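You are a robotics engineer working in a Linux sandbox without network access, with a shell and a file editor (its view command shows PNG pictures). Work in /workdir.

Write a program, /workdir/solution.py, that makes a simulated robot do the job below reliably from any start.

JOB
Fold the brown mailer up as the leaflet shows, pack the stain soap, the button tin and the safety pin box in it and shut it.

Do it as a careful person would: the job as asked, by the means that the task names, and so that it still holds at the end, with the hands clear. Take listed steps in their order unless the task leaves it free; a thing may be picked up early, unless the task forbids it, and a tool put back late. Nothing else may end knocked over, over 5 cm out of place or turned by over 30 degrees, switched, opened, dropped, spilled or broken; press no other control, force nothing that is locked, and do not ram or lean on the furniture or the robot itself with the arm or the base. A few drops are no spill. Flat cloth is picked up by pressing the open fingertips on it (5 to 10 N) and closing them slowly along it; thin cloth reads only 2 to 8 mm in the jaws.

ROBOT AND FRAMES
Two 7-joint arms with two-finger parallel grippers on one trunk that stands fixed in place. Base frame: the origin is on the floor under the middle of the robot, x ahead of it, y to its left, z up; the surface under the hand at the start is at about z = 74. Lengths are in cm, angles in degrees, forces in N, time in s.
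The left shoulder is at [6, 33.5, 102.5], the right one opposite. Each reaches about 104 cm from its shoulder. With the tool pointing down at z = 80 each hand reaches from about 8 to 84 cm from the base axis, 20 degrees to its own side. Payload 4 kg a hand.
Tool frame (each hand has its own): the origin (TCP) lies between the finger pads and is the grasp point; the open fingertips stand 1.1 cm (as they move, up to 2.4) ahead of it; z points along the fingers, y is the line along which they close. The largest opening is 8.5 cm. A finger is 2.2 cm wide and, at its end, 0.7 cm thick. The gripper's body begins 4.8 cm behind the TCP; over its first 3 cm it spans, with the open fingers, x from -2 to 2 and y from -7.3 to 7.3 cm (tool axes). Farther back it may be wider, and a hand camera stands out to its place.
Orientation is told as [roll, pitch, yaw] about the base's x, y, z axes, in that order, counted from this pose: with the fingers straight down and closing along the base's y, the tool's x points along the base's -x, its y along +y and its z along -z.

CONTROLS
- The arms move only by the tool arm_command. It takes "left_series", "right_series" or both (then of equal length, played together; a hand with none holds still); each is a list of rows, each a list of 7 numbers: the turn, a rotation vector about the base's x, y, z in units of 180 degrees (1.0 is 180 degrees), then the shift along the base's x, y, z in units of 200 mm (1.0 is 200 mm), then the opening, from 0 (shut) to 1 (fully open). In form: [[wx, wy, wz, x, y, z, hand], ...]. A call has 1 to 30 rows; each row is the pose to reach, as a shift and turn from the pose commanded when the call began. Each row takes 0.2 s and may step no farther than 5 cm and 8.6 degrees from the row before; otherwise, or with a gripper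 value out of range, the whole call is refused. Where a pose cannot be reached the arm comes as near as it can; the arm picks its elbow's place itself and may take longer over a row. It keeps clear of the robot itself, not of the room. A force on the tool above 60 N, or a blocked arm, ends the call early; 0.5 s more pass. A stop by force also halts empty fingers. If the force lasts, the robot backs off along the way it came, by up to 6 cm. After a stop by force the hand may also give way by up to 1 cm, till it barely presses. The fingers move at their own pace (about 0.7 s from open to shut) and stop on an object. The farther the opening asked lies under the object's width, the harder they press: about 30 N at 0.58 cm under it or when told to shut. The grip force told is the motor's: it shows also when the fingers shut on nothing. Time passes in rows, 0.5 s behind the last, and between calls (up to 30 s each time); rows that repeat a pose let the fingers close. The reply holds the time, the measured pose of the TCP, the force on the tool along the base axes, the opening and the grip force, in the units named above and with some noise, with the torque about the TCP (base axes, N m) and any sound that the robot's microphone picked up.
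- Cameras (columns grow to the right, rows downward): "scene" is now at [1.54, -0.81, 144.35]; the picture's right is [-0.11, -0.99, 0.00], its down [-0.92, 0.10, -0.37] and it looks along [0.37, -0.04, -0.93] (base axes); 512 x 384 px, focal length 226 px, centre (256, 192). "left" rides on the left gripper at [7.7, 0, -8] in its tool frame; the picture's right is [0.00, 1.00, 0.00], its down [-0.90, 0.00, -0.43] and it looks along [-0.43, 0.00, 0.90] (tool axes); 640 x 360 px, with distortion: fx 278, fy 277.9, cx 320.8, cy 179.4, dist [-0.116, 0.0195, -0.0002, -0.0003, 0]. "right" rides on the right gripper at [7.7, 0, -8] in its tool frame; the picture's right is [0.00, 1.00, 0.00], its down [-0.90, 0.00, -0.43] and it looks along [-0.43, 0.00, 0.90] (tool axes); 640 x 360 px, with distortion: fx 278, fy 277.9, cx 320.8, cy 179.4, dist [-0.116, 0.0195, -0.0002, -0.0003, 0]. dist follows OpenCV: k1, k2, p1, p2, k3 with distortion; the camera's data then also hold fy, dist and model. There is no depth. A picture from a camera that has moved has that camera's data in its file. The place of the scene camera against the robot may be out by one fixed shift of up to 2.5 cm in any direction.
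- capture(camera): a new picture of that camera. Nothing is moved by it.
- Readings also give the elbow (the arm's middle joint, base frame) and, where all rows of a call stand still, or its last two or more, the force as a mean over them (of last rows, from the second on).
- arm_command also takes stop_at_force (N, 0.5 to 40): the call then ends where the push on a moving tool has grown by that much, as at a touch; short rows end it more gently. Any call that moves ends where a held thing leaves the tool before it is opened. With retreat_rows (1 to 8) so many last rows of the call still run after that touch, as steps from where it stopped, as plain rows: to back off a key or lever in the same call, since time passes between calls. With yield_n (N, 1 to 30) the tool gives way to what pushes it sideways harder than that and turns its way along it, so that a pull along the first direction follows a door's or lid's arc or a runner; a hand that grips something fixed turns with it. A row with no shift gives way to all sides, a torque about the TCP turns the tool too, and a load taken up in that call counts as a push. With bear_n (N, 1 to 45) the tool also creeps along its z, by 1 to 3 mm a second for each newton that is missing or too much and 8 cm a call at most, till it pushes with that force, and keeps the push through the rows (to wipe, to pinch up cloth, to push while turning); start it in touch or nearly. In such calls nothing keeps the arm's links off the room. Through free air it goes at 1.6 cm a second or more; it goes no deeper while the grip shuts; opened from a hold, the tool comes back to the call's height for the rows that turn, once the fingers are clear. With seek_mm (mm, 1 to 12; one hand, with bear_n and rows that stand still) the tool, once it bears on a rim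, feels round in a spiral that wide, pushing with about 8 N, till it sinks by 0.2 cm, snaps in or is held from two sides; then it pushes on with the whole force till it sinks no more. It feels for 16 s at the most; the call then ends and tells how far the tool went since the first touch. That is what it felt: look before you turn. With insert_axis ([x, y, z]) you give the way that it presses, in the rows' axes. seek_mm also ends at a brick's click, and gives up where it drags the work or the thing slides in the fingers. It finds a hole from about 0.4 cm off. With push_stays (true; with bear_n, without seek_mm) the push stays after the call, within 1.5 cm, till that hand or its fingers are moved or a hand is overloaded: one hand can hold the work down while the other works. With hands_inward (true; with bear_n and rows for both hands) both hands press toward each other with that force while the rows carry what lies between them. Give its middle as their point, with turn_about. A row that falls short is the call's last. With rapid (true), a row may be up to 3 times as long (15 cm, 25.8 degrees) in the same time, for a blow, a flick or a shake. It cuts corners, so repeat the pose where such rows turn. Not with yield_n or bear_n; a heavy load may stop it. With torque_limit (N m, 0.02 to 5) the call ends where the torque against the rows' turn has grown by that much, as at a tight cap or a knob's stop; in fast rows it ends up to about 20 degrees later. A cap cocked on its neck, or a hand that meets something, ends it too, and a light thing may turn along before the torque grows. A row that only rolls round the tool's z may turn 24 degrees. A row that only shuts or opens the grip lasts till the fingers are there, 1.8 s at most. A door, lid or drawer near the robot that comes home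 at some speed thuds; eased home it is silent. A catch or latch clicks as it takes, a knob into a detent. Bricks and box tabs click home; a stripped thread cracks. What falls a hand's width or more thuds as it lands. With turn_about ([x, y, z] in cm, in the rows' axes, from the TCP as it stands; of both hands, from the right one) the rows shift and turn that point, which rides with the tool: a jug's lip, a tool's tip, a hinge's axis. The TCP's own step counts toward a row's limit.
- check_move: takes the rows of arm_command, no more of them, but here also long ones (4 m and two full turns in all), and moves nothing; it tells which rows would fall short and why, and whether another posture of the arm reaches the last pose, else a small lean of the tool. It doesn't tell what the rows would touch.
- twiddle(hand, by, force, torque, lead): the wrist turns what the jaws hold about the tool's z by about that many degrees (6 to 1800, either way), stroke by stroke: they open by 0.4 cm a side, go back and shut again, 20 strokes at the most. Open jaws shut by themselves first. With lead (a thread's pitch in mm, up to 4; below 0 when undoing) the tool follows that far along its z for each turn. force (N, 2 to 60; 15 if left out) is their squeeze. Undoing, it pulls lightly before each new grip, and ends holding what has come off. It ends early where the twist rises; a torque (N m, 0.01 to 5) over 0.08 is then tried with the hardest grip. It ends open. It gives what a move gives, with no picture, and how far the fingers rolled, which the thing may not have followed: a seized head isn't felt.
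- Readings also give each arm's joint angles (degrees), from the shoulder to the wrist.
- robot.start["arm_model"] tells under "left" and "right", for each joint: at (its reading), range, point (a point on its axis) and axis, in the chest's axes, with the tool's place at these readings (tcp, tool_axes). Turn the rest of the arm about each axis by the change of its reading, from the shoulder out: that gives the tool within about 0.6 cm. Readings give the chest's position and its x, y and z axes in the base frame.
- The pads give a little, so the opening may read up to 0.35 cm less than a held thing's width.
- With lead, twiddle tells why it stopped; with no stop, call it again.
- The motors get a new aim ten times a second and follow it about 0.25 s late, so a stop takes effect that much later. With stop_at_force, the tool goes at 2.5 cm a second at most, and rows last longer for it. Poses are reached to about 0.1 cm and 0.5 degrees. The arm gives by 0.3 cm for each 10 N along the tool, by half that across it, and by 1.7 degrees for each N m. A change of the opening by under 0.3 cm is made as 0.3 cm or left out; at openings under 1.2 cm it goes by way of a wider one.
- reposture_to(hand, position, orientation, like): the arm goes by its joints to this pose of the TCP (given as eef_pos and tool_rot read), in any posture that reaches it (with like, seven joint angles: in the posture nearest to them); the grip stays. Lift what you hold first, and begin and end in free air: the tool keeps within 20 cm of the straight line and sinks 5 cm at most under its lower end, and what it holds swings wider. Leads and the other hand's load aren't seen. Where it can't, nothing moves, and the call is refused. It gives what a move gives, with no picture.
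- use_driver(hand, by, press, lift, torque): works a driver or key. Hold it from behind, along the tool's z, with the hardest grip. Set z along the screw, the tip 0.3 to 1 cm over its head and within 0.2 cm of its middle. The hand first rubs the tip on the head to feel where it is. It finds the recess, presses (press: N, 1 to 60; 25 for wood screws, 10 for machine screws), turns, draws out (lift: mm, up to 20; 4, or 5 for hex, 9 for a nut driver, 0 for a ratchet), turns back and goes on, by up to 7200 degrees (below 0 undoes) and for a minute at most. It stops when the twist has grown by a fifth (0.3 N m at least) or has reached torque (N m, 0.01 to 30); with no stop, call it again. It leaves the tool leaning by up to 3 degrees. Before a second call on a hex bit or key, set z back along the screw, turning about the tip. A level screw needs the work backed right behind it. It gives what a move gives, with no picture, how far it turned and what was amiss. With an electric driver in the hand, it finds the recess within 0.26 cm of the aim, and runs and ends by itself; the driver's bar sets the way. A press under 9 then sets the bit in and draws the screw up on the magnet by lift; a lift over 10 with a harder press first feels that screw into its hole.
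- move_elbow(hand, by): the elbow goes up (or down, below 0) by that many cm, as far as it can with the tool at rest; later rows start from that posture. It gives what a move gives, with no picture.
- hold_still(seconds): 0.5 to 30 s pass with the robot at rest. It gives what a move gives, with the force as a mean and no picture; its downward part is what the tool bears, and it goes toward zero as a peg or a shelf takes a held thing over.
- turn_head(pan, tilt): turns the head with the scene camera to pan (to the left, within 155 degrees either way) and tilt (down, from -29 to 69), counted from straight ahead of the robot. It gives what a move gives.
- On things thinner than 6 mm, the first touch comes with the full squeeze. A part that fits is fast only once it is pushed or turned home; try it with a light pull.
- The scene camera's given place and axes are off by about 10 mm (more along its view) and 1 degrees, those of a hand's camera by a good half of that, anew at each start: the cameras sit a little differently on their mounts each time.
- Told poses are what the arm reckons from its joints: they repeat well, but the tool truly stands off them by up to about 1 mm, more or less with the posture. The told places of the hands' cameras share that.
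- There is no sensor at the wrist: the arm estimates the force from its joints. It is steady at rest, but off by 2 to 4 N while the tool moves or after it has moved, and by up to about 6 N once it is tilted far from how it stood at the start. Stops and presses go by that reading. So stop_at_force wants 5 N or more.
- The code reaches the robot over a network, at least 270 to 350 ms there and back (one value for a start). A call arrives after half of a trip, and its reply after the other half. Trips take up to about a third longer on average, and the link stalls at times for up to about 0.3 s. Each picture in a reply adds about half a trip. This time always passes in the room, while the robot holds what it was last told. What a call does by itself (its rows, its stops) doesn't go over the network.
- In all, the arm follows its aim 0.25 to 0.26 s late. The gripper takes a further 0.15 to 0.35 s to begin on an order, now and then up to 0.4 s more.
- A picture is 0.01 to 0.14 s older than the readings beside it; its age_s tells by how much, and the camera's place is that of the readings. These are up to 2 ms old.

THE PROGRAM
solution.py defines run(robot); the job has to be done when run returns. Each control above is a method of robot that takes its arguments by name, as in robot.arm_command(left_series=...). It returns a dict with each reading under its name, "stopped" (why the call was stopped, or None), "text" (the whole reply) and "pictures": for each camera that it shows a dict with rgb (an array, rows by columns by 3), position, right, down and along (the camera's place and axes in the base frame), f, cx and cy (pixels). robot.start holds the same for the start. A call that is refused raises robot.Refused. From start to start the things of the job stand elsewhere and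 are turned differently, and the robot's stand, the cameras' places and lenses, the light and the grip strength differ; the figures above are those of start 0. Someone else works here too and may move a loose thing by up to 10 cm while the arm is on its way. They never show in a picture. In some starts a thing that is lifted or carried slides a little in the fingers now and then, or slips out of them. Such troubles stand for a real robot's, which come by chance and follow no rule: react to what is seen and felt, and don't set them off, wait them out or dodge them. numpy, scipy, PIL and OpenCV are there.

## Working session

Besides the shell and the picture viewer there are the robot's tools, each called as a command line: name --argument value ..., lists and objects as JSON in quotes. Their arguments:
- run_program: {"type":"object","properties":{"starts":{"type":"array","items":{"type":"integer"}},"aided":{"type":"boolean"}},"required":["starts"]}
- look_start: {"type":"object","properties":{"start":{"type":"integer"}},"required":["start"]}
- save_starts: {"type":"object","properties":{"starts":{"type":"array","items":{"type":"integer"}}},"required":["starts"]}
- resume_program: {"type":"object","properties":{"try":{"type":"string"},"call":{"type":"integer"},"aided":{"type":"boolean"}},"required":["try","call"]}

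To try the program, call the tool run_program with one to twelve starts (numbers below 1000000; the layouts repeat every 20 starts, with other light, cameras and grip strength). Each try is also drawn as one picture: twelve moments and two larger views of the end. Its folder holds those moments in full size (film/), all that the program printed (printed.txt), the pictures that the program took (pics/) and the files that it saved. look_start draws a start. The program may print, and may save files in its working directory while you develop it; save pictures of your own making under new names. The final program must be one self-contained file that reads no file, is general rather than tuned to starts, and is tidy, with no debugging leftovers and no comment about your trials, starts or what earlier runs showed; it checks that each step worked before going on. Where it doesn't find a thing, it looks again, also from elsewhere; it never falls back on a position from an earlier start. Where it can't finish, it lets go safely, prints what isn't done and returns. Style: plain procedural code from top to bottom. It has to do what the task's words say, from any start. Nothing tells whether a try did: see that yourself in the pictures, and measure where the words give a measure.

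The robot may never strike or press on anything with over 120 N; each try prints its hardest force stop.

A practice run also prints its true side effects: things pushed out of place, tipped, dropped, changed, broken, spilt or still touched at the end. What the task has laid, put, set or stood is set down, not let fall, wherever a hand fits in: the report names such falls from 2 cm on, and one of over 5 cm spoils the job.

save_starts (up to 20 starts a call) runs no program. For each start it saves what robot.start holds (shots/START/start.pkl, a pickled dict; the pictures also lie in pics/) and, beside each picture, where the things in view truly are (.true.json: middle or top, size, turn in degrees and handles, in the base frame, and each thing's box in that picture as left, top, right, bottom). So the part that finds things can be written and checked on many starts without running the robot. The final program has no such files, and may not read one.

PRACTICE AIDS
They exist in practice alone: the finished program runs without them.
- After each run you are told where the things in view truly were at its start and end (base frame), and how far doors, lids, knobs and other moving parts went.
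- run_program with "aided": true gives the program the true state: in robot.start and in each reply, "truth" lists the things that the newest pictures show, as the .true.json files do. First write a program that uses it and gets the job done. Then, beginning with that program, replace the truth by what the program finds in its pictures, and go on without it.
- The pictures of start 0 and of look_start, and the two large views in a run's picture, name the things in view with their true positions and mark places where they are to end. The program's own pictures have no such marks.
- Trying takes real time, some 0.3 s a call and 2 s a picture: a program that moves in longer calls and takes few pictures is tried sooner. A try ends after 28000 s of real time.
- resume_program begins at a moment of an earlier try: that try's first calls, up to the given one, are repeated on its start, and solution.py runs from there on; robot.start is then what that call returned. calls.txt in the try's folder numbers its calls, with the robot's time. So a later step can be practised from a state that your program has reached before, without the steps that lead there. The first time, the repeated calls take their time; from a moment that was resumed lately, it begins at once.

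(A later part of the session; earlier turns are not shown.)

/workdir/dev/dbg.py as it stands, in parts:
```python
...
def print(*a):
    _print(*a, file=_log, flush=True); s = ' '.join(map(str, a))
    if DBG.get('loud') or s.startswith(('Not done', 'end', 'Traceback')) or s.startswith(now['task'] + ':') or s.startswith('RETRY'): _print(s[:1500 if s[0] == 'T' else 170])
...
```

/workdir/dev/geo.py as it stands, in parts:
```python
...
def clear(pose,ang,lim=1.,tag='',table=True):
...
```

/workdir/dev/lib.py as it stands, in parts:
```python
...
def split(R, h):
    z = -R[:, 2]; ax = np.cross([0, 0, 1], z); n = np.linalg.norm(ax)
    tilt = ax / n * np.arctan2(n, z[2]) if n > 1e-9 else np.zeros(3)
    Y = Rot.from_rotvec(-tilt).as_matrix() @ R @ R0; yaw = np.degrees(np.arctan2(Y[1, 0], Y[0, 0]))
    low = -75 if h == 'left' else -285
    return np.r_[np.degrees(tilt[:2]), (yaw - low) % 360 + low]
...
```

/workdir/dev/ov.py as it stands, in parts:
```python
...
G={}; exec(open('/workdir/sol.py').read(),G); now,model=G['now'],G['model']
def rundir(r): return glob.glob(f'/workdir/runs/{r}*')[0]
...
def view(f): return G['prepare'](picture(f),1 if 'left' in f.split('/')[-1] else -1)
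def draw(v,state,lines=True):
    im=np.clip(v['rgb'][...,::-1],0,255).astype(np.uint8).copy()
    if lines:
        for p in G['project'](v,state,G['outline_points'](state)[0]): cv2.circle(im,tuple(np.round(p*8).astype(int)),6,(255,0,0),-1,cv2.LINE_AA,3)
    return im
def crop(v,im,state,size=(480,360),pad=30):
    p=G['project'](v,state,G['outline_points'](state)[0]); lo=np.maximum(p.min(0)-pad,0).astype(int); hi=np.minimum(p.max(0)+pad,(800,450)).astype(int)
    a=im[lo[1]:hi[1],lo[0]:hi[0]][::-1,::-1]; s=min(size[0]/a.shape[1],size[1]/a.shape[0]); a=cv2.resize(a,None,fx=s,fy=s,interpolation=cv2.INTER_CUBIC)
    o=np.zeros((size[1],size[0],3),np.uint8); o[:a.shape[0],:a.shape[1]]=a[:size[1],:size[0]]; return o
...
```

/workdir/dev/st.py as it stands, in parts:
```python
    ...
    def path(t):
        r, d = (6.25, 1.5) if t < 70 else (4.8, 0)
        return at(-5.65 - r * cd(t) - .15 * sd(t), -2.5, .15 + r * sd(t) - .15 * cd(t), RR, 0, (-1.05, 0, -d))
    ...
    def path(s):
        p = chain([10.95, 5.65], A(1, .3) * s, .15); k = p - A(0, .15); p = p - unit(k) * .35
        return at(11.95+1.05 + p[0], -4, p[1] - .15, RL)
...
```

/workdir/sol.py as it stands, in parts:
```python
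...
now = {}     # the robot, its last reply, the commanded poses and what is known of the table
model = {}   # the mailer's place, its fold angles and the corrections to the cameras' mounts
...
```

```bash
cd /workdir; cat src/a_base.py; cat dev/ov.py dev/t3.py dev/ed.py
```

```text
"""Folds a flat mailer blank, packs three small goods into it and shuts it.

Places on the mailer are given in its own frame: u runs from the front wall toward the lid, v to the
left and z up from the table. Lengths are in cm and angles in degrees. A pose of a hand is a list
[position, rotation, opening]; None keeps what the hand has.
"""
import re
from contextlib import suppress

import cv2
import numpy as np
from scipy.optimize import least_squares
from scipy.spatial.transform import Rotation

LEFT, RIGHT = 1, -1
NAME = {LEFT: 'left', RIGHT: 'right'}
TABLE = 74.0
CARD = 0.3
STROKE = 8.5
PAD_WIDE, PAD_THICK = 1.05, 0.65
DOWN = np.diag([-1.0, 1.0, -1.0])
JOINT_RANGE = np.array([(-175, -20, -175, 2, -175, 0, -175), (175, 126, 175, 145, 175, 117, 175)], float)

now = {}     # the robot, its last reply, the commanded poses and what is known of the table
model = {}   # the mailer's place, its fold angles and the corrections to the cameras' mounts


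class Stuck(Exception):
    """A step cannot go on as it stands."""


# ---------------------------------------------------------------- geometry

def vec(*values):
    return np.array(values, float)


def unit(v):
    return np.asarray(v, float) / np.linalg.norm(v)


def sin(angle):
    return np.sin(np.radians(angle))


def cos(angle):
    return np.cos(np.radians(angle))


def turn(axis, angle):
    return cv2.Rodrigues(unit(axis) * np.radians(angle))[0]


def through(keys, steps):
    """Points on the straight lines from each key to the next."""
    return [point for a, b in zip(keys, keys[1:]) for point in np.linspace(a, b, steps + 1)[1:]]


def compose(tilt_x, tilt_y, yaw):
    return Rotation.from_rotvec([tilt_x, tilt_y, 0], degrees=True).as_matrix() @ turn([0, 0, 1], yaw) @ DOWN


def decompose(rotation, side):
    """The inverse of compose, with the yaw in the range that this arm's last joint covers."""
    axis = np.cross(rotation[:, 2], [0, 0, 1])
    length = np.linalg.norm(axis)
    tilt = axis / max(length, 1e-9) * np.arctan2(length, -rotation[2, 2])
    flat = Rotation.from_rotvec(-tilt).as_matrix() @ rotation @ DOWN
    lowest = 130 * side - 180
    yaw = (np.degrees(np.arctan2(flat[1, 0], flat[0, 0])) - lowest) % 360 + lowest
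    return vec(*np.degrees(tilt[:2]), yaw)


def box_axes():
    return turn([0, 0, 1], model['yaw'])


def box_origin():
    return vec(model['x'], model['y'], TABLE)


def lean(to_u, to_v, yaw):
    """A tool whose wrist leans toward u and v; at yaw 0 its camera is on the front wall's side."""
    return box_axes() @ compose(-to_v, to_u, yaw)


def aim(to_wrist, to_camera):
    z = -unit(to_wrist)
    x = unit(to_camera - z * np.dot(to_camera, z))
    return box_axes() @ np.column_stack([x, np.cross(z, x), z])


def finger_length(opening):
    """How far the fingertips stand ahead of the tool's origin."""
    return np.interp(opening, [0, .2, .35, .5, .65, .8, 1], [2.37, 2.36, 2.29, 2.15, 1.95, 1.68, 1.1])


def at(u, v, z, rotation, opening=0, offset=(0, 0, 0)):
    """The pose that puts the fingertips' middle, moved by offset in tool axes, on a place of the mailer."""
    point = box_origin() + box_axes() @ vec(u, v, z)
    return [point - rotation @ (vec(0, 0, finger_length(opening)) + offset), rotation, opening]


def against(point, normal, rotation, opening=0):
    """The pose that puts the fingertips' leading corner on a face with this normal."""
    lead = np.clip(-8 * rotation.T @ box_axes() @ normal, -1, 1)
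    corner = vec(PAD_WIDE * lead[0], (PAD_THICK + opening * STROKE / 2) * lead[1], 0)
    return at(*point, rotation, opening, corner)


def upon(u, v, z, rotation, opening=0):
    """The pose that puts the fingertips' lower edge at the height z."""
    return at(u, v, z, rotation, opening, vec(PAD_WIDE * np.clip(-8 * rotation[2, 0], -1, 1), 0, 0))


# ---------------------------------------------------------------- the blank

def both_sides(half):
    return half + [(u, -v) for u, v in reversed(half)]


def blank_panels():
    """For each panel: the panel it hangs on, a point and the axis of its crease, and its flat outline."""
    ear = [(5.95, 8.95), (5.95, 14.2), (10.2, 14.2), (11.5, 11.7), (11.7, 8.95)]
    wing = [(12.1, 8.2), (12.9, 10.2), (14, 11.8), (15.3, 13), (16.7, 13.6), (20.4, 13.6), (22.3, 8.2)]
    outer = [(-5.85, 9.3), (-5.85, 15.65), (5.85, 15.65), (5.85, 9.3)]
    top = [(-5.45, 15.65), (-5.45, 16.3), (5.45, 16.3), (5.45, 15.65)]
    inner = [(5.4, 16.3), (5.2, 22.45), (4, 22.45), (4, 22.8), (2, 22.8), (2, 22.45)]
    inner += [(-u, v) for u, v in reversed(inner)]
    tuck = [(22.9, 7.75), (26.6, 7.75), (28, 7.15), (28.6, 5.75)]
    panels = {'floor': (None, None, None, both_sides([(-5.65, 9.3), (5.65, 9.3)])),
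              'front': ('floor', (-5.65, 0), (0, 1, 0), both_sides([(-11.9, 8.9), (-5.65, 8.9)])),
              'back': ('floor', (5.65, 0), (0, -1, 0), both_sides([(5.65, 8.9), (11.95, 8.9)])),
              'lid': ('back', (11.95, 0), (0, -1, 0), both_sides([(11.95, 8.2), (22.9, 8.2)])),
              'tuck': ('lid', (22.9, 0), (0, -1, 0), both_sides(tuck))}
    for side in NAME:
        for name, parent, crease, outline in (('front ear', 'front', 8.95, [(-u, v) for u, v in ear]),
                                              ('back ear', 'back', 8.95, ear),
                                              ('wing', 'lid', 8.2, wing),
                                              ('outer', 'floor', 9.3, outer),
                                              ('top', ('outer', side), 15.65, top),
                                              ('inner', ('top', side), 16.3, inner)):
            panels[name, side] = (parent, (0, side * crease), (side, 0, 0), [(u, side * v) for u, v in outline])
    return panels


PANELS = blank_panels()


def panel_frames(folds):
    frames = {'floor': (np.eye(3), np.zeros(3))}
    for name, (parent, crease, axis, _) in PANELS.items():
        if parent:
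            rotation, pivot = turn(axis, folds.get(name, 0)), vec(*crease, CARD / 2)
            base, shift = frames[parent]
            frames[name] = base @ rotation, base @ (pivot - rotation @ pivot) + shift
    return frames


def outside(name, folds, u, v, gap=0):
    """Where the blank's underside point (u, v) gets to with these folds, and the normal there."""
    rotation, shift = panel_frames(folds)[name]
    return rotation @ vec(u, v, -gap) + shift, -rotation[:, 2]


# ---------------------------------------------------------------- moving the arms

def reading(side, name):
    return np.array(now['reply'][f'{NAME[side]}_{name}'], float)


def measured(side):
    rotation = Rotation.from_euler('xyz', reading(side, 'tool_rot'), degrees=True).as_matrix() @ DOWN
    return reading(side, 'eef_pos'), rotation


def fingertip(side):
    position, rotation = measured(side)
    return box_axes().T @ (position + rotation[:, 2] * finger_length(now[side][2]) - box_origin())


def turn_between(start, end, side):
    change = decompose(end, side) - decompose(start, side)
    if abs(change[2]) > 335:
        change[2] -= 360 * np.sign(change[2])
    return change


def blend(start, end, share, side):
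    angles = decompose(start[1], side) + turn_between(start[1], end[1], side) * share
    return [start[0] + (end[0] - start[0]) * share, compose(*angles), end[2]]


def rows_between(start, end, speed, side):
    change = turn_between(start[1], end[1], side)
    angle = np.linalg.norm(change[:2]) + abs(change[2])
    return max(1, int(np.ceil(max(np.linalg.norm(end[0] - start[0]) / speed, angle / 8.2) - 1e-6)))


def plan_rows(paths, speed):
    """Cuts the hands' paths into rows that the robot takes, pose by pose and in step with each other."""
    rows = {side: [now[side]] for side in paths}
    for index in range(max(map(len, paths.values()))):
        legs = {}
        for side, path in paths.items():
            start, goal = rows[side][-1], path[min(index, len(path) - 1)]
            legs[side] = start, [old if new is None else new for old, new in zip(start, goal)]
        count = max(rows_between(*legs[side], speed, side) for side in paths)
        for side in paths:
            rows[side] += [blend(*legs[side], (k + 1) / count, side) for k in range(count)]
    return {side: rows[side][1:] for side in paths}


def send(rows, options):
    """Sends each hand's rows in one call. Returns why they ended early, or ''."""
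    series = {}
    for side in rows:
        position, rotation, _ = now[side]
        series[NAME[side] + '_series'] = [
            [*(Rotation.from_matrix(r @ rotation.T).as_rotvec() / np.pi).tolist(),
             *((p - position) / 20).tolist(), float(np.clip(o, 0, 1))] for p, r, o in rows[side]]
    reply = now['reply'] = now['robot'].arm_command(**series, **options)
    now['clicks'] += reply['text'].count('click')
    short = re.search(r'\(row \d+: [^;]*; short by [\d.]+ cm and [\d.]+ degrees\)', reply['text'])
    for side in rows:
        now[side] = [*measured(side), rows[side][-1][2]] if short else rows[side][-1]
    if reply['stopped']:    # after a stop the robot counts from where both hands really are
        now.update({side: [*measured(side), now[side][2]] for side in NAME})
    return reply['stopped'] or (short[0] if short else '')


def move(paths, speed=4.0, loaded=False, **options):
    """Runs one path for each hand named, at speed cm a row at most. It goes on after a harmless stop."""
    rows = plan_rows(paths, speed)
    idle = {side: [now[side]] * 2 for side in NAME if side not in paths}
    for _ in range(30):
        if not any(rows.values()):
            return
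        stop = send({side: series[:30] for side, series in rows.items()}, options)
        short = re.search(r'^\(row .* by ([\d.]+) cm and ([\d.]+) degrees', stop)
        nearly = bool(short) and float(short[1]) < 1.5 and float(short[2]) < 6
        if not stop:
            rows = {side: series[30:] for side, series in rows.items()}
        elif nearly or 'left the tool' in stop and not loaded:
            if any(np.linalg.norm(now[side][0] - idle[side][0][0]) > .15 for side in idle):
                send(plan_rows(idle, 1), {})
            done = int(re.search(r'row (\d+)', stop)[1]) - (not nearly)
            rows = plan_rows({side: series[done:] or [now[side]] for side, series in rows.items()}, 4.9)
        elif 'as much as was asked' in stop:
            return
        else:
            raise Stuck(stop)
    raise Stuck('the arm keeps stopping')


def go(side, path, **options):
    move({side: path}, **options)


def grip(side, width):
    """Sets the fingers and returns the width that they come to."""
    go(side, [[None, None, width / STROKE]] * 5)
    return float(reading(side, 'gripper_width'))


def wait(seconds):
    now['reply'] = now['robot'].hold_still(seconds=seconds)


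def drawn_back(pose, distance):
    return [pose[0] - pose[1][:, 2] * distance, pose[1], pose[2]]


def raised(pose, height):
    return [pose[0] + vec(0, 0, height), pose[1], pose[2]]


def arm_places(side, angles):
    """The tool's position and rotation for these joint angles, and a point on each joint and its axis."""
    arm = now['robot'].start['arm_model'][NAME[side]]
    rotation, shift, points, lines = np.eye(3), vec(*now['reply']['chest position']), [], []
    for axis, point, change in zip(arm['axis'], np.array(arm['point']), angles - arm['at']):
        points.append(rotation @ point + shift)
        lines.append(rotation @ axis)
        step = turn(axis, change)
        rotation, shift = rotation @ step, rotation @ (point - step @ point) + shift
    return rotation @ arm['tcp'] + shift, rotation @ np.transpose(arm['tool_axes']), np.array(points), np.array(lines)


def follow(side, angles, pose):
    """The joint angles that reach a pose nearby with the least motion from these."""
    for _ in range(3):
        tool, axes, points, lines = arm_places(side, angles)
        error = np.r_[pose[0] - tool, 30 * cv2.Rodrigues(pose[1] @ axes.T)[0][:, 0]]
        slopes = np.hstack([np.cross(lines, tool - points), 30 * lines])
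        angles = angles + np.degrees(slopes @ np.linalg.solve(slopes.T @ slopes + np.eye(6), error))
    return angles


def swing_elbow(side, swivel):
    """Turns the elbow to stand swivel degrees outward of straight up, the tool staying where it is."""
    position, rotation, _ = now[side]

    def misfit(angles):
        tool, axes, points, _ = arm_places(side, angles)
        line, elbow = unit(points[5] - points[1]), points[3] - points[1]
        up = unit(vec(0, 0, 1) - line * line[2])
        outward = np.degrees(np.arctan2(side * elbow @ np.cross(up, line), elbow @ up))
        return np.r_[tool - position, 20 * (axes - rotation).ravel(), .1 * (outward - swivel)]

    angles = reading(side, 'joint angles')
    if abs(misfit(angles)[-1]) > .5 or angles[5] < 0 or np.linalg.norm(measured(side)[0] - position) > .15:
        guesses = np.clip(angles, *JOINT_RANGE), vec(0, 30, 0, 100, 0, 55, -90), vec(0, 30, 0, 100, 0, 55, 90)
        fits = (least_squares(misfit, guess, bounds=JOINT_RANGE, x_scale=50, ftol=1e-4) for guess in guesses)
        like = next((found.x for found in fits if found.cost < .05), angles)
        orientation = Rotation.from_matrix(rotation @ DOWN).as_euler('xyz', degrees=True)
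        try:
            now['reply'] = now['robot'].reposture_to(hand=NAME[side], position=position.tolist(),
                                                     orientation=orientation.tolist(), like=like.tolist())
        except now['robot'].Refused:
            now['reply'] = now['robot'].move_elbow(hand=NAME[side], by=20)


def rest_pose(side, yaw=230):
    """Beside the mailer and above it; at the usual yaw the camera looks across it."""
    return at(max(0, 39 - model['x']), 22 * side, 21, lean(0, 0, yaw * side), 1)


def rest(*sides):
    move({side: [rest_pose(side)] for side in sides})


def ready(left, right):
    """Gives each hand, where it rests, the yaw and the elbow's swivel that the next step needs."""
    wanted = {LEFT: left, RIGHT: right}
    move({side: [rest_pose(side, yaw * side)] for side, (yaw, _) in wanted.items()})
    for side, (_, swivel) in wanted.items():
        swing_elbow(side, swivel)


def press(side, u, v, rotation, opening, force, height=14):
    """Holds the mailer down with the fingertips."""
    go(side, [upon(u, v, height, rotation, opening), upon(u, v, 1.3, rotation, opening)])
    wanted, z = reading(side, 'wrist_force')[2] + force, CARD - .7
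    for _ in range(4):
        go(side, [upon(u, v, z, rotation, opening)] * 2, speed=.5)
        lacking = wanted - reading(side, 'wrist_force')[2]
        if lacking < 4:
            return
        z -= min(.55, lacking / 25)


def lift_off(side, height=18):
    go(side, [raised(now[side], height)])
    rest(side)
"""python3 dev/ov.py run state_call pic1 pic2.. : overlay a saved model on pictures"""
import sys,glob,json,pickle,numpy as np,cv2
G={}; exec(open('/workdir/sol.py').read(),G); now,model=G['now'],G['model']
def rundir(r): return glob.glob(f'/workdir/runs/{r}*')[0]
def load_state(r,c):
    m,n,*_=pickle.load(open(f'{rundir(r)}/state_{c}.pkl','rb')); model.update(m); now.update(n)
def picture(f):
    j=json.load(open(f[:-4]+'.json')); j['rgb']=cv2.imread(f)[...,::-1].copy(); return j
def view(f): return G['prepare'](picture(f),1 if 'left' in f.split('/')[-1] else -1)
def draw(v,state,lines=True):
    im=np.clip(v['rgb'][...,::-1],0,255).astype(np.uint8).copy()
    if lines:
        for p in G['project'](v,state,G['outline_points'](state)[0]): cv2.circle(im,tuple(np.round(p*8).astype(int)),6,(255,0,0),-1,cv2.LINE_AA,3)
    return im
def crop(v,im,state,size=(480,360),pad=30):
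    p=G['project'](v,state,G['outline_points'](state)[0]); lo=np.maximum(p.min(0)-pad,0).astype(int); hi=np.minimum(p.max(0)+pad,(800,450)).astype(int)
    a=im[lo[1]:hi[1],lo[0]:hi[0]][::-1,::-1]; s=min(size[0]/a.shape[1],size[1]/a.shape[0]); a=cv2.resize(a,None,fx=s,fy=s,interpolation=cv2.INTER_CUBIC)
    o=np.zeros((size[1],size[0],3),np.uint8); o[:a.shape[0],:a.shape[1]]=a[:size[1],:size[0]]; return o
if __name__=='__main__':
    load_state(sys.argv[1],sys.argv[2]); ims=[]
    for a in sys.argv[3:]:
        for f in sorted(glob.glob(f'{rundir(sys.argv[1])}/pics/{a}*.png')):
            v=view(f); ims.append(crop(v,draw(v,model),model,(640,420)))
    cv2.imwrite('/workdir/v/m.png',np.hstack(ims))
import sys; sys.path.insert(0,'/workdir/dev')
from ov import *
r=sys.argv[1]; load_state(r,sys.argv[2]); ims=[]
for a in sys.argv[3:]:
    f=glob.glob(f'{rundir(r)}/pics/{a}_*.png')[0]; v=view(f)
    im=draw(v,model,False)
    P=G['project'](v,model,G['outline_points'](model)[0])
    (face,paired),n,aims,wrong=G['match_outline'](v,model,5)
    for p in P: cv2.circle(im,tuple(np.round(p).astype(int)),1,(255,0,0),-1)
    for p in P[paired]: cv2.circle(im,tuple(np.round(p).astype(int)),2,(0,255,0),-1)
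    print(a,len(paired),wrong); ims.append(im)
if len(ims)%2: ims.append(0*ims[0])
cv2.imwrite('v/m.png',np.vstack([np.hstack(ims[i:i+2]) for i in range(0,len(ims),2)]))
import re
A,B,C,D,E=['/workdir/src/'+n for n in('a_base.py','b_see.py','c_fold.py','d_pack.py','e_run.py')]
def sub(f,a,b,n=1):
    s=open(f).read(); assert s.count(a)==n,(f,a,s.count(a)); open(f,'w').write(s.replace(a,b))
def fn(f,name,new):
    """replace top-level function"""
    s=open(f).read(); m=re.search(r'^def '+name+r'\(.*?(?=^\S|\Z)(?<=\n)',s[:],re.S|re.M)
    i=s.index('def '+name+'(') if s.startswith('def '+name+'(') else s.index('\ndef '+name+'(')+1
    m=re.compile(r'\n(?=\S)').search(s,i); j=m.end() if m else len(s)
    open(f,'w').write(s[:i]+(new.strip('\n')+'\n'+('\n\n' if m else '') if new.strip() else '')+s[j:])
```

```bash
cd /workdir; cp -r src src_090; ls runs/090_start98/pics/*.png | xargs -n1 basename | tr '\n' ' '; cat > dev/off.py <<'EOF'
import sys; sys.path.insert(0,'/workdir/dev')
from ov import *
L,R=1,-1
def pics(r): return sorted(glob.glob(rundir(r)+'/pics/*.png'))
def pic(r,n): return [f for f in pics(r) if f.split('/')[-1].startswith(f'{n:03d}_')][0]
def calib(r):
    """redo the survey from a try's pictures"""
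    now.clear(); now.update(creases=(),locked={},goods={},gap={})
    model.clear(); model.update(dict.fromkeys(G['PANELS'],0),x=40,y=15,yaw=0)
    model.update({('mount',s,k):0 for s in (1,-1) for k in range(7)})
    d=rundir(r)+'/pics/'
    v0=[view(d+'000_left.png'),view(d+'000_right.png')]
    G['search_place'](v0,26,60)
    st,sh=G['fit'](v0,{'x':3,'y':3,'yaw':5,**{('mount',s,k):.5 for s in (1,-1) for k in range(6)}}); model.update(st)
    fs=[f for f in pics(r) if '/000_' not in f][:8]
    st,sh=G['fit']([view(f) for f in fs],{'x':3,'y':3,'yaw':5,**{('mount',s,k):.7 if k<6 else .3 for s in (1,-1) for k in range(7)}}); model.update(st)
    return sh
def tray(x,y,yaw):
    for s in (1,-1):
        now['locked'].update({('outer',s):89.7,('top',s):88,('inner',s):92,('front ear',s):90,('back ear',s):90})
    now['locked'].update(front=89,back=89); model.update(now['locked'],x=x,y=y,yaw=yaw)
def show(): return {str(k):round(float(v),1) for k,v in model.items() if k in('x','y','yaw','lid','tuck',('wing',1),('wing',-1))}
EOF
cat > dev/t98.py <<'EOF'
from off import *
r='090_start98'; print(calib(r)); ims=[]
for a,b in ((377,378),(393,394),(407,408),(422,423),(438,439)):
    tray(38.7,10,-1); model.update(lid=-12,tuck=75)
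    if a==377: name=('wing',-1); model['wing',1]=0
    else: name=('wing',1); now['locked']['wing',-1]=88
    model[name]=82; now['creases']=name,
    vs=[view(pic(r,a)),view(pic(r,b))]
    print(G['locate'](vs),show())
    if a in(393,438): ims.append(np.hstack([crop(v,draw(v,model),model,(800,560),60) for v in vs]))
cv2.imwrite('/workdir/v/m.png',np.vstack(ims))
EOF
cd dev; python3 t98.py
```

```text
000_left.png 000_right.png 000_scene.png 007_left.png 009_left.png 012_left.png 014_left.png 019_right.png 021_right.png 024_right.png 026_right.png 043_left.png 044_right.png 088_left.png 089_right.png 106_left.png 107_right.png 129_left.png 130_right.png 140_left.png 141_right.png 159_left.png 160_right.png 184_left.png 185_right.png 207_left.png 208_right.png 230_left.png 231_right.png 258_left.png 259_right.png 276_left.png 277_right.png 300_left.png 301_right.png 331_left.png 332_right.png 342_left.png 343_right.png 363_left.png 364_right.png 377_left.png 378_right.png 393_left.png 394_right.png 407_left.png 408_right.png 422_left.png 423_right.png 438_left.png 439_right.png 0.9867109634551495
True {'lid': -15.1, 'tuck': 74.1, "('wing', 1)": 0.0, "('wing', -1)": 24.0, 'x': 39.1, 'y': 9.8, 'yaw': -0.5}
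True {'lid': -14.6, 'tuck': 74.3, "('wing', 1)": 77.6, "('wing', -1)": 88.0, 'x': 39.0, 'y': 9.8, 'yaw': -0.5}
True {'lid': -14.7, 'tuck': 74.6, "('wing', 1)": 65.7, "('wing', -1)": 88.0, 'x': 38.9, 'y': 9.7, 'yaw': -1.1}
True {'lid': -14.9, 'tuck': 74.4, "('wing', 1)": 60.4, "('wing', -1)": 88.0, 'x': 38.8, 'y': 9.7, 'yaw': -1.0}
True {'lid': -14.7, 'tuck': 73.9, "('wing', 1)": 48.3, "('wing', -1)": 88.0, 'x': 38.7, 'y': 9.8, 'yaw': -1.0}
```

View /workdir/v/m.png

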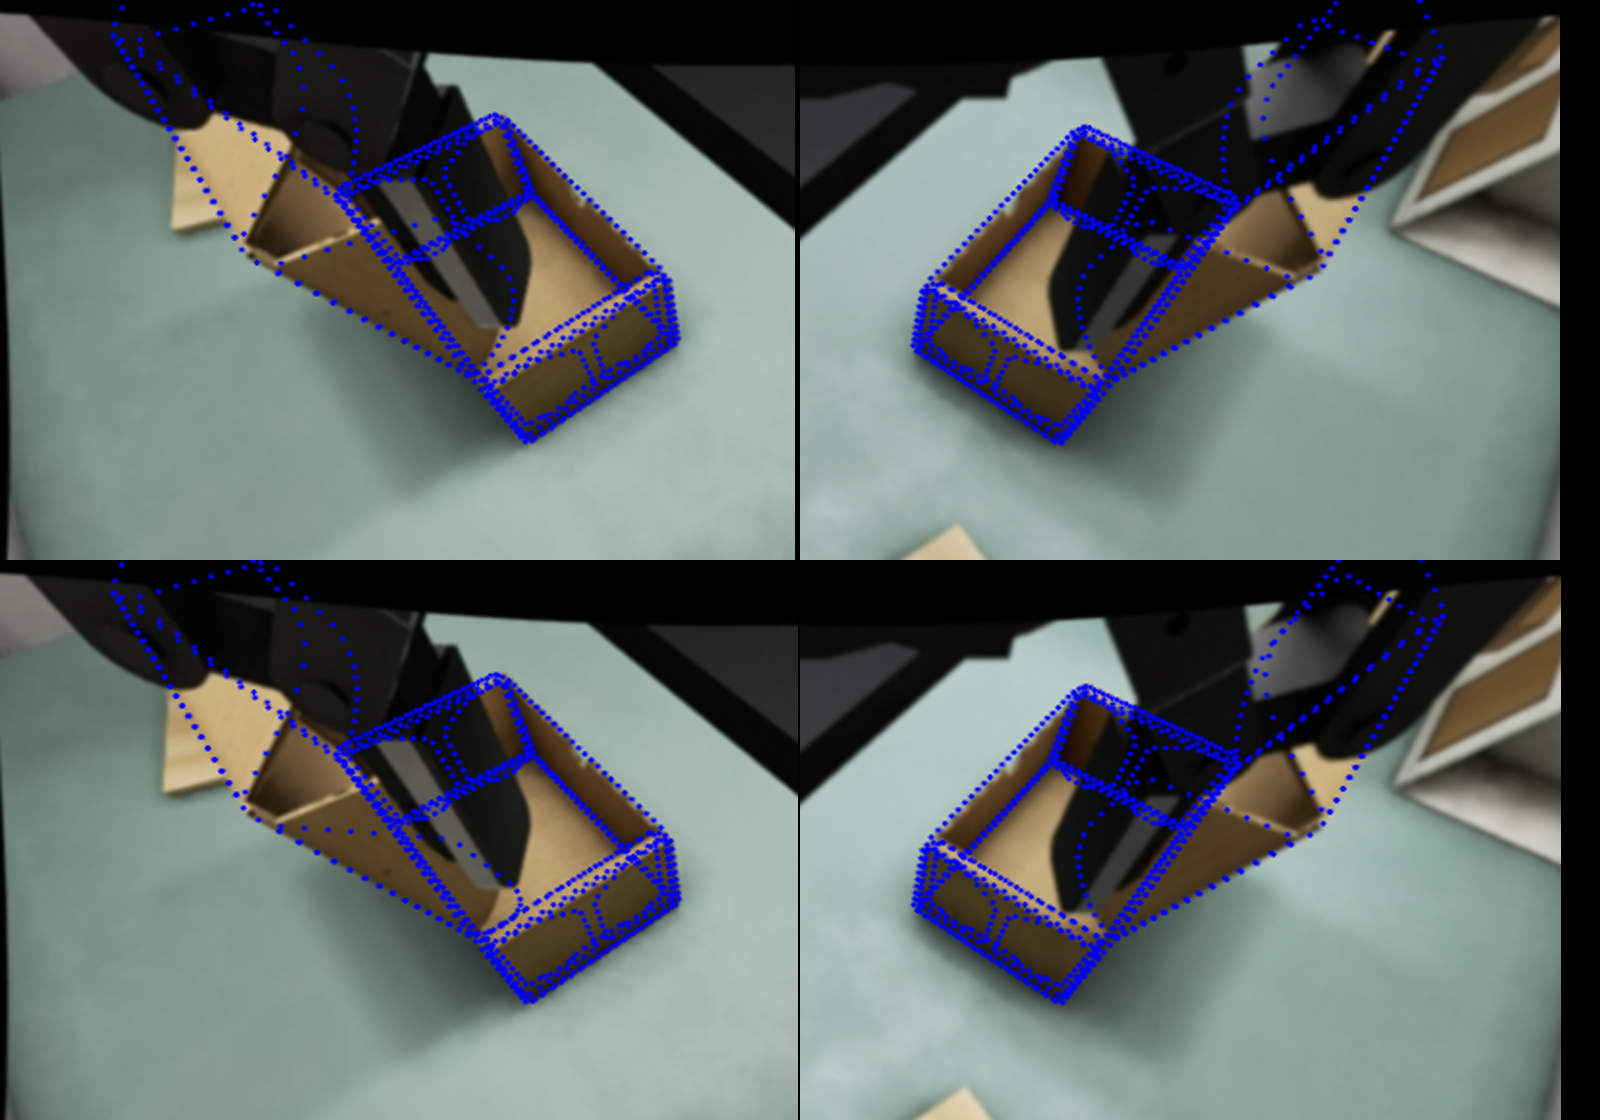

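```bash
cd /workdir; sed -n 25,110p runs/090_start90/calls.txt | awk '{printf "%s ", $0; if (NR%4==0) print ""}'; echo; ls runs/090_start90/pics/*.png | head -36 | xargs -n1 basename | tr '\n' ' '; ls runs/090_start90/film; echo;  sed -n 25,110p runs/090_start91/calls.txt | awk '{printf "%s ", $0; if (NR%4==0) print ""}'
```

```text
25 71.0 s reposture_to 26 73.4 s arm_command 27 75.2 s arm_command 28 81.8 s arm_command 
29 83.3 s arm_command 30 85.1 s arm_command 31 90.0 s arm_command 32 90.4 s capture 
33 91.1 s capture 34 96.6 s arm_command 35 98.2 s reposture_to 36 100.7 s arm_command 
37 102.4 s arm_command 38 106.2 s arm_command 39 107.6 s arm_command 40 109.3 s arm_command 
41 114.2 s arm_command 42 114.7 s capture 43 115.3 s capture 44 121.5 s arm_command 
45 123.8 s reposture_to 46 125.2 s reposture_to 47 127.8 s arm_command 48 130.5 s arm_command 
49 132.4 s arm_command 50 133.7 s arm_command 51 134.9 s arm_command 52 138.0 s arm_command 
53 140.1 s arm_command 54 141.2 s arm_command 55 143.3 s arm_command 56 148.0 s arm_command 
57 154.9 s arm_command 58 156.0 s arm_command 59 158.9 s arm_command 60 160.3 s arm_command 
61 161.6 s arm_command 62 166.1 s arm_command 63 168.9 s arm_command 64 170.4 s arm_command 
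65 171.6 s arm_command 66 173.4 s arm_command 67 177.1 s arm_command 68 183.6 s arm_command 
69 185.8 s arm_command 70 187.7 s arm_command 71 194.7 s arm_command 72 196.6 s arm_command 
73 200.1 s arm_command 74 201.2 s arm_command 75 203.5 s arm_command 76 205.2 s arm_command 
77 212.2 s arm_command 78 214.3 s arm_command 79 214.8 s capture 80 215.4 s capture 
81 221.3 s arm_command 82 223.4 s reposture_to 83 224.8 s reposture_to 84 227.2 s arm_command 
85 231.9 s arm_command 86 233.9 s arm_command 87 235.4 s arm_command 88 236.6 s arm_command 
89 239.7 s arm_command 90 246.9 s arm_command 91 248.4 s arm_command 92 250.4 s arm_command 
93 257.3 s arm_command 94 259.6 s arm_command 95 260.9 s arm_command 96 265.6 s arm_command 
97 267.0 s arm_command 98 268.0 s arm_command 99 274.9 s arm_command 100 277.1 s arm_command 
101 277.6 s capture 102 278.2 s capture 103 283.6 s arm_command 104 286.7 s arm_command 
105 288.5 s arm_command 106 290.1 s arm_command 107 291.4 s arm_command 108 295.6 s arm_command 
109 302.6 s arm_command 110 305.3 s arm_command 
000_left.png 000_right.png 000_scene.png 008_left.png 010_left.png 013_left.png 015_left.png 020_right.png 022_right.png 025_right.png 027_right.png 045_left.png 046_right.png 058_left.png 059_right.png 106_left.png 107_right.png 132_left.png 133_right.png 150_left.png 151_right.png 174_left.png 175_right.png 185_left.png 186_right.png 203_left.png 204_right.png 228_left.png 229_right.png 250_left.png 251_right.png 275_left.png 276_right.png 302_left.png 303_right.png 321_left.png 00_0s.png
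01_37s.png
02_97s.png
03_138s.png
04_200s.png
05_290s.png
06_471s.png
07_659s.png
08_814s.png
09_953s.png
10_1181s.png
11_1368s.png

25 63.5 s arm_command 26 70.6 s arm_command 27 72.2 s arm_command 28 73.8 s arm_command 
29 75.5 s arm_command 30 80.3 s arm_command 31 80.6 s capture 32 81.2 s capture 
33 86.6 s arm_command 34 88.5 s reposture_to 35 90.7 s arm_command 36 92.3 s arm_command 
37 96.0 s arm_command 38 97.5 s arm_command 39 99.2 s arm_command 40 104.1 s arm_command 
41 104.4 s capture 42 105.0 s capture 43 110.8 s arm_command 44 113.2 s reposture_to 
45 115.0 s reposture_to 46 117.2 s arm_command 47 119.8 s arm_command 48 121.7 s arm_command 
49 123.0 s arm_command 50 126.3 s arm_command 51 128.3 s arm_command 52 129.5 s arm_command 
53 131.5 s arm_command 54 136.2 s arm_command 55 143.0 s arm_command 56 144.2 s arm_command 
57 147.8 s arm_command 58 149.0 s arm_command 59 150.2 s arm_command 60 154.7 s arm_command 
61 157.3 s arm_command 62 159.3 s arm_command 63 160.5 s arm_command 64 164.2 s arm_command 
65 171.2 s arm_command 66 173.4 s arm_command 67 175.2 s arm_command 68 182.1 s arm_command 
69 184.8 s arm_command 70 186.0 s arm_command 71 190.7 s arm_command 72 192.1 s arm_command 
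73 193.4 s arm_command 74 194.4 s arm_command 75 201.3 s arm_command 76 203.3 s arm_command 
77 203.7 s capture 78 204.2 s capture 79 209.7 s arm_command 80 212.8 s arm_command 
81 214.6 s arm_command 82 216.0 s arm_command 83 217.3 s arm_command 84 221.5 s arm_command 
85 228.4 s arm_command 86 231.0 s arm_command 87 235.3 s arm_command 88 238.7 s arm_command 
89 241.0 s arm_command 90 243.4 s arm_command 91 244.8 s arm_command 92 249.5 s arm_command 
93 249.8 s capture 94 250.4 s capture 95 258.4 s arm_command 96 260.4 s reposture_to 
97 262.5 s reposture_to 98 265.5 s arm_command 99 267.4 s arm_command 100 268.6 s arm_command 
101 272.6 s arm_command 102 276.5 s arm_command 103 282.0 s arm_command 104 302.8 s hold_still 
105 307.6 s arm_command 106 311.6 s arm_command 107 314.1 s arm_command 108 315.4 s arm_command 
109 316.5 s arm_command 110 323.6 s arm_command 
```

View /workdir/runs/090_start90/film.png

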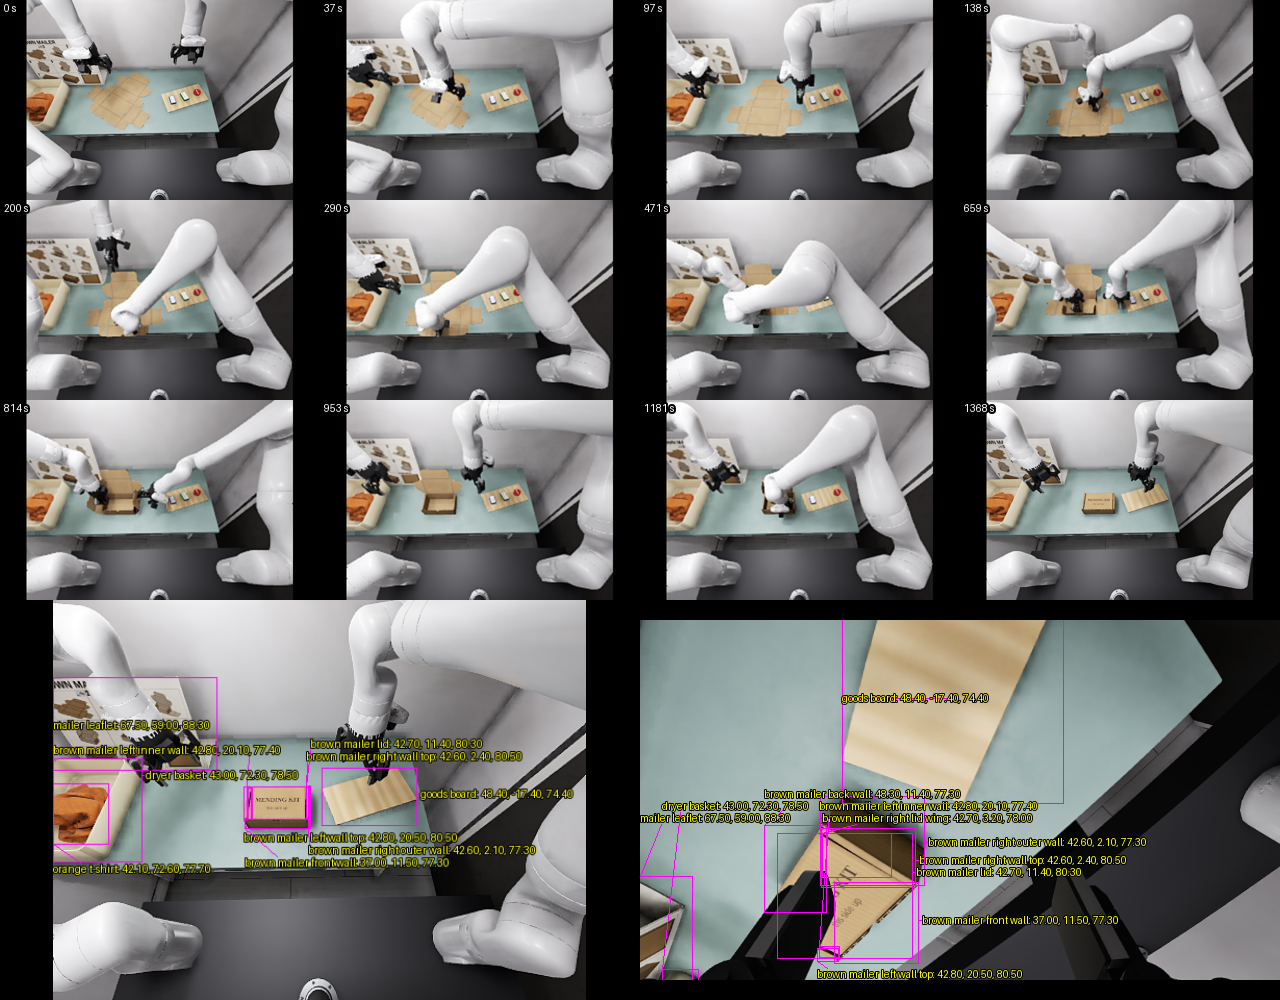

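```bash
cd /workdir; cat > solution.py <<'EOF'
def run(robot):
    s = robot.start
    print(s['stopped'])
    for k in s:
        if k.startswith(('left', 'right')): print(k, s[k])
    for c in ('scene', 'right', 'left'):
        robot.capture(camera=c)
EOF
cat res.sh; cat dev/dbg.py; cat dev/x.py; cat mk.sh
```

```text
#!/bin/sh
# ./res.sh <run number> <call> [extra files] : build solution.py that resumes from a saved state
f=$(find runs/$1* -name "state_$2.pkl" | head -1); r=$1; shift; shift
python3 -c "import base64,sys; print('DBG[\"resume\"] =', base64.b64encode(open('$f','rb').read()))" > dev/_state.py
./mk.sh dev/dbg.py dev/_state.py "$@"; echo $f


# ================================================================ DEBUG
import pickle, base64, time as _time, traceback
np.set_printoptions(precision=2, suppress=True, linewidth=200)
_print, _log = print, open('log.txt', 'w')
def print(*a):
    _print(*a, file=_log, flush=True); s = ' '.join(map(str, a))
    if DBG.get('loud') or s.startswith(('Not done', 'end', 'Traceback')) or s.startswith(now['task'] + ':') or s.startswith('RETRY'): _print(s[:1500 if s[0] == 'T' else 170])
DBG = {'n': 0, 'truth': {}, 'resume': None, 'quiet': False}
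SH = {'front wall': 'front', 'back wall': 'back', 'lid': 'lid', 'tuck flap': 'tuck'}
for _s, _a in NAME.items():
    for _b, _c in (('front ear', 'front ear'), ('back ear', 'back ear'), ('outer wall', 'outer'), ('wall top', 'top'), ('inner wall', 'inner'), ('lid wing', 'wing')):
        SH[_a + ' ' + _b] = (_c, _s)
def _short(k): return k[0].upper() if isinstance(k, str) else ('l' if k[1] > 0 else 'r') + ''.join(w[0] for w in k[0].split())
class Proxy:
    def __init__(s, r): s.r = r; s.Refused = r.Refused; s.start = dict(r.start)
    def __getattr__(s, name):
        def call(**k):
            DBG['n'] += 1
            rep = getattr(s.r, name)(**k)
            for t in rep.get('truth') or []:
                DBG['truth'][t['name'].replace('brown mailer ', '')] = t
            txt = rep.get('text', '')
            if 'heard' in txt or name == 'arm_command' and (rep.get('stopped') or 'heard' in txt or 'out of reach' in txt) and ('left the tool' not in str(rep.get('stopped')) or 'pack' in now['task']) and ('as much as' not in str(rep.get('stopped')) or 'heard' in txt):
                h = [l for l in txt.split('\n') if 'heard' in l or 'out of reach' in l]
                print(f"   [{DBG['n']}] {str(rep.get('stopped'))[:110]} {' '.join(h)[:160]}")
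            if name == 'arm_command' and DBG.get('v'):
                now['reply'] = rep
                hs = [h for h in NAME if NAME[h] + '_series' in k or np.linalg.norm(reading(h, 'wrist_force')) > 6]
                x = ''
                if DBG['v'] > 1 and min(fingertip(h)[2] for h in hs) < 14:
                    DBG['n'] += 1; T = {t['name'].replace('brown mailer ', ''): t for t in s.r.capture(camera='scene')['truth']}
                    x = ' '.join(f"{_short(SH[k])}={T[k]['now']:.0f}" for k in SH if k in T and abs(T[k]['now'] - DBG.get(('v', k), 0)) > .6)
                    DBG.update({('v', k): T[k]['now'] for k in SH if k in T})
                    m = T.get('brown mailer')
                    if m: x += f" box{(box_axes().T @ (vec(*m['centre']) - box_origin()))[:2].round(1)}{m['yaw'] + 90 - model['yaw']:.0f}"
                print(f"    {DBG['n']} " + ' '.join(f"{NAME[h][0]}{fingertip(h).round(2)}F{(box_axes().T @ reading(h, 'wrist_force')).round().astype(int)}" + (f"q{reading(h, 'joint angles').round().astype(int)}" if DBG.get('q') else '') for h in hs), x)
            return rep
        return call
def report(tag=''):
    T = DBG['truth']; m = T.get('brown mailer')
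    s = ' '.join(f"{_short(SH[k])}={T[k]['now']:.0f}" + (f"({model[SH[k]]:.0f})" if abs(T[k]['now'] - model[SH[k]]) > 4 else '')
                 for k in SH if k in T and (abs(T[k]['now'] - DBG.get(('was', k), 0)) > 2.5 or abs(T[k]['now'] - model[SH[k]]) > 8))
    for k in SH:
        if k in T and abs(T[k]['now'] - DBG.get(('was', k), 0)) > 2.5: DBG['was', k] = T[k]['now']
    s += ' |' + ''.join(f" {_short(k)}{model[k]:.0f}" for k in SH.values() if abs(model[k] - DBG.get(('m', k), 0)) > 1.5)
    DBG.update({('m', k): model[k] for k in SH.values() if abs(model[k] - DBG.get(('m', k), 0)) > 1.5})
    if 0: s = ' '.join(f"{_short(k)}={model[k]:.0f}" for k in SH.values() if abs(model[k]) > 2)
    e = f" err {model['x'] - m['centre'][0]:.2f} {model['y'] - m['centre'][1]:.2f} {(model['yaw'] - m['yaw'] - 90 + 180) % 360 - 180:.1f}" if m else ''
    print(f"  {tag}[{DBG['n']}] {model['x']:.1f} {model['y']:.1f} {model['yaw']:.1f}{e} sh{DBG.get('share', 0):.2f} {s}")
def peek(tag, *cams):
    DBG['truth'] = {}
    for c in cams or ('scene',): now['robot'].capture(camera=c)
    report(tag + ' ')
    print('     ' + ' '.join(f"{NAME[h][0]}{fingertip(h)} F{(box_axes().T @ reading(h, 'wrist_force')).round()} w{reading(h, 'gripper_width')}" for h in NAME))
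_look, _fit, _attempt, _survey, _begin = look, fit, attempt, survey, begin
def fit(*a):
    r = _fit(*a); DBG['share'] = r[1]; return r
def look(*a):
    DBG['truth'] = {}
    try: _look(*a)
    finally: report()
def survey():
    if DBG['resume']: return
    _survey(); report('survey '); print('  edge', now['edge'])
def begin(robot):
    _begin(Proxy(robot))
    if DBG['resume']:
        m, n, DBG['n'], DBG['first'], now['robot'].start['arm_model'] = pickle.loads(base64.b64decode(DBG['resume']))
        model.update(m); now.update(n)
        for h in NAME: now[h] = [*measured(h), n[h][2]] if np.linalg.norm(measured(h)[0] - n[h][0]) > .5 else n[h]
class Halt(BaseException): pass
def attempt(task, *a):
    if DBG.get('first'):
        if task != DBG['first']: return
        DBG['first'] = None
    if task == DBG.get('last'): raise Halt()
    if task in DBG.get('vs', {}): DBG['v'] = DBG['vs'][task]
    print(f"{task} @{DBG['n']} t={now['reply']['time_s']:.0f}")
    pickle.dump((model, {k: v for k, v in now.items() if k not in ('robot', 'reply')}, DBG['n'], task, now['robot'].start['arm_model']), open(f"state_{DBG['n']}.pkl", 'wb'))
    def step(*b):
        ok = a[0](*b)
        if not ok: print(f"RETRY {task} @{DBG['n']}")
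        return ok
    return _attempt(task, step, *a[1:])
_run = run
def run(robot):
    try: _run(robot)
    except Halt: pickle.dump((model, {k: v for k, v in now.items() if k not in ('robot', 'reply')}, DBG['n'], DBG.get('last'), now['robot'].start['arm_model']), open(f"state_{DBG['n']}.pkl", 'wb'))
    except Exception: print(traceback.format_exc()[-1500:])
    print(f"end @{DBG['n']} t={now['reply']['time_s']:.0f}")
_spot = spot_good
def spot_good(name, view):
    p, s = _spot(name, view); t = DBG['truth'].get(name)
    if name not in now['task']: return p, s
    if p is not None and t and np.linalg.norm(p[:2] - t['centre'][:2]) < .7 and not is_inside(p): return p, s
    if p is None: print(f"   [{DBG['n']}] {name}: none", t and t['centre'])
    else: print(f"   [{DBG['n']}] {name}: {p} mis {fit_good(name, [s], p)[1]:.2f}" + (f" err {p[:3] - [*t['centre'][:2], t['foot_top_z'][0]]} {(p[3] - t['yaw'] + 90) % 180 - 90:.0f} tilt {t['tilt']}" if t else '') + (f" box {on_mailer(p[:3])}" if is_inside(p) else ''))
    return p, s
def tr():
    T = {t['name'].replace('brown mailer ', ''): t for t in now['robot'].capture(camera='scene').get('truth') or []}
    return T
def trs(*names):
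    T = tr(); m = T.get('brown mailer'); inv = {v: k for k, v in SH.items()}
    return ' '.join(f"{_short(n)}={T[inv[n]]['now']:.1f}" if inv[n] in T else f"{_short(n)}=?" for n in names) + (f" box{(box_axes().T @ (vec(*m['centre']) - box_origin()))[:2].round(1)}{(m['yaw'] + 90 - model['yaw'] + 180) % 360 - 180:.0f}" if m else '')
def fs(h): return f"{NAME[h][0]}{fingertip(h).round(2)}F{(box_axes().T @ reading(h, 'wrist_force')).round().astype(int)}"
DBG.update(vs={'lifting the lid': 0, 'rolling the right wall': 1, 'moving the tray': 0, 'shutting the lid': 1})
_up = walls_upright
def walls_upright():
    global fit
    f0 = fit
    def spy(*a):
        r = f0(*a); T = DBG['truth']
        print(f"   walls seen {r[0]['front']:.1f} {r[0]['back']:.1f} sh {r[1]:.2f} true", [round(T[k]['now'], 1) for k in ('front wall', 'back wall') if k in T]); return r
    DBG['truth'] = {}; fit = spy
    try: return _up()
    finally: fit = f0
_loc = locate
def locate(views):
    ok = _loc(views)
    if 'packing' in now['task']: report('loc ')
    return ok
#!/bin/sh
# ./mk.sh [extra files] -> sol.py (final program) and solution.py (with extras appended)
cat src/[a-e]_*.py > sol.py; cat sol.py "$@" > solution.py; python3 -m py_compile solution.py
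```

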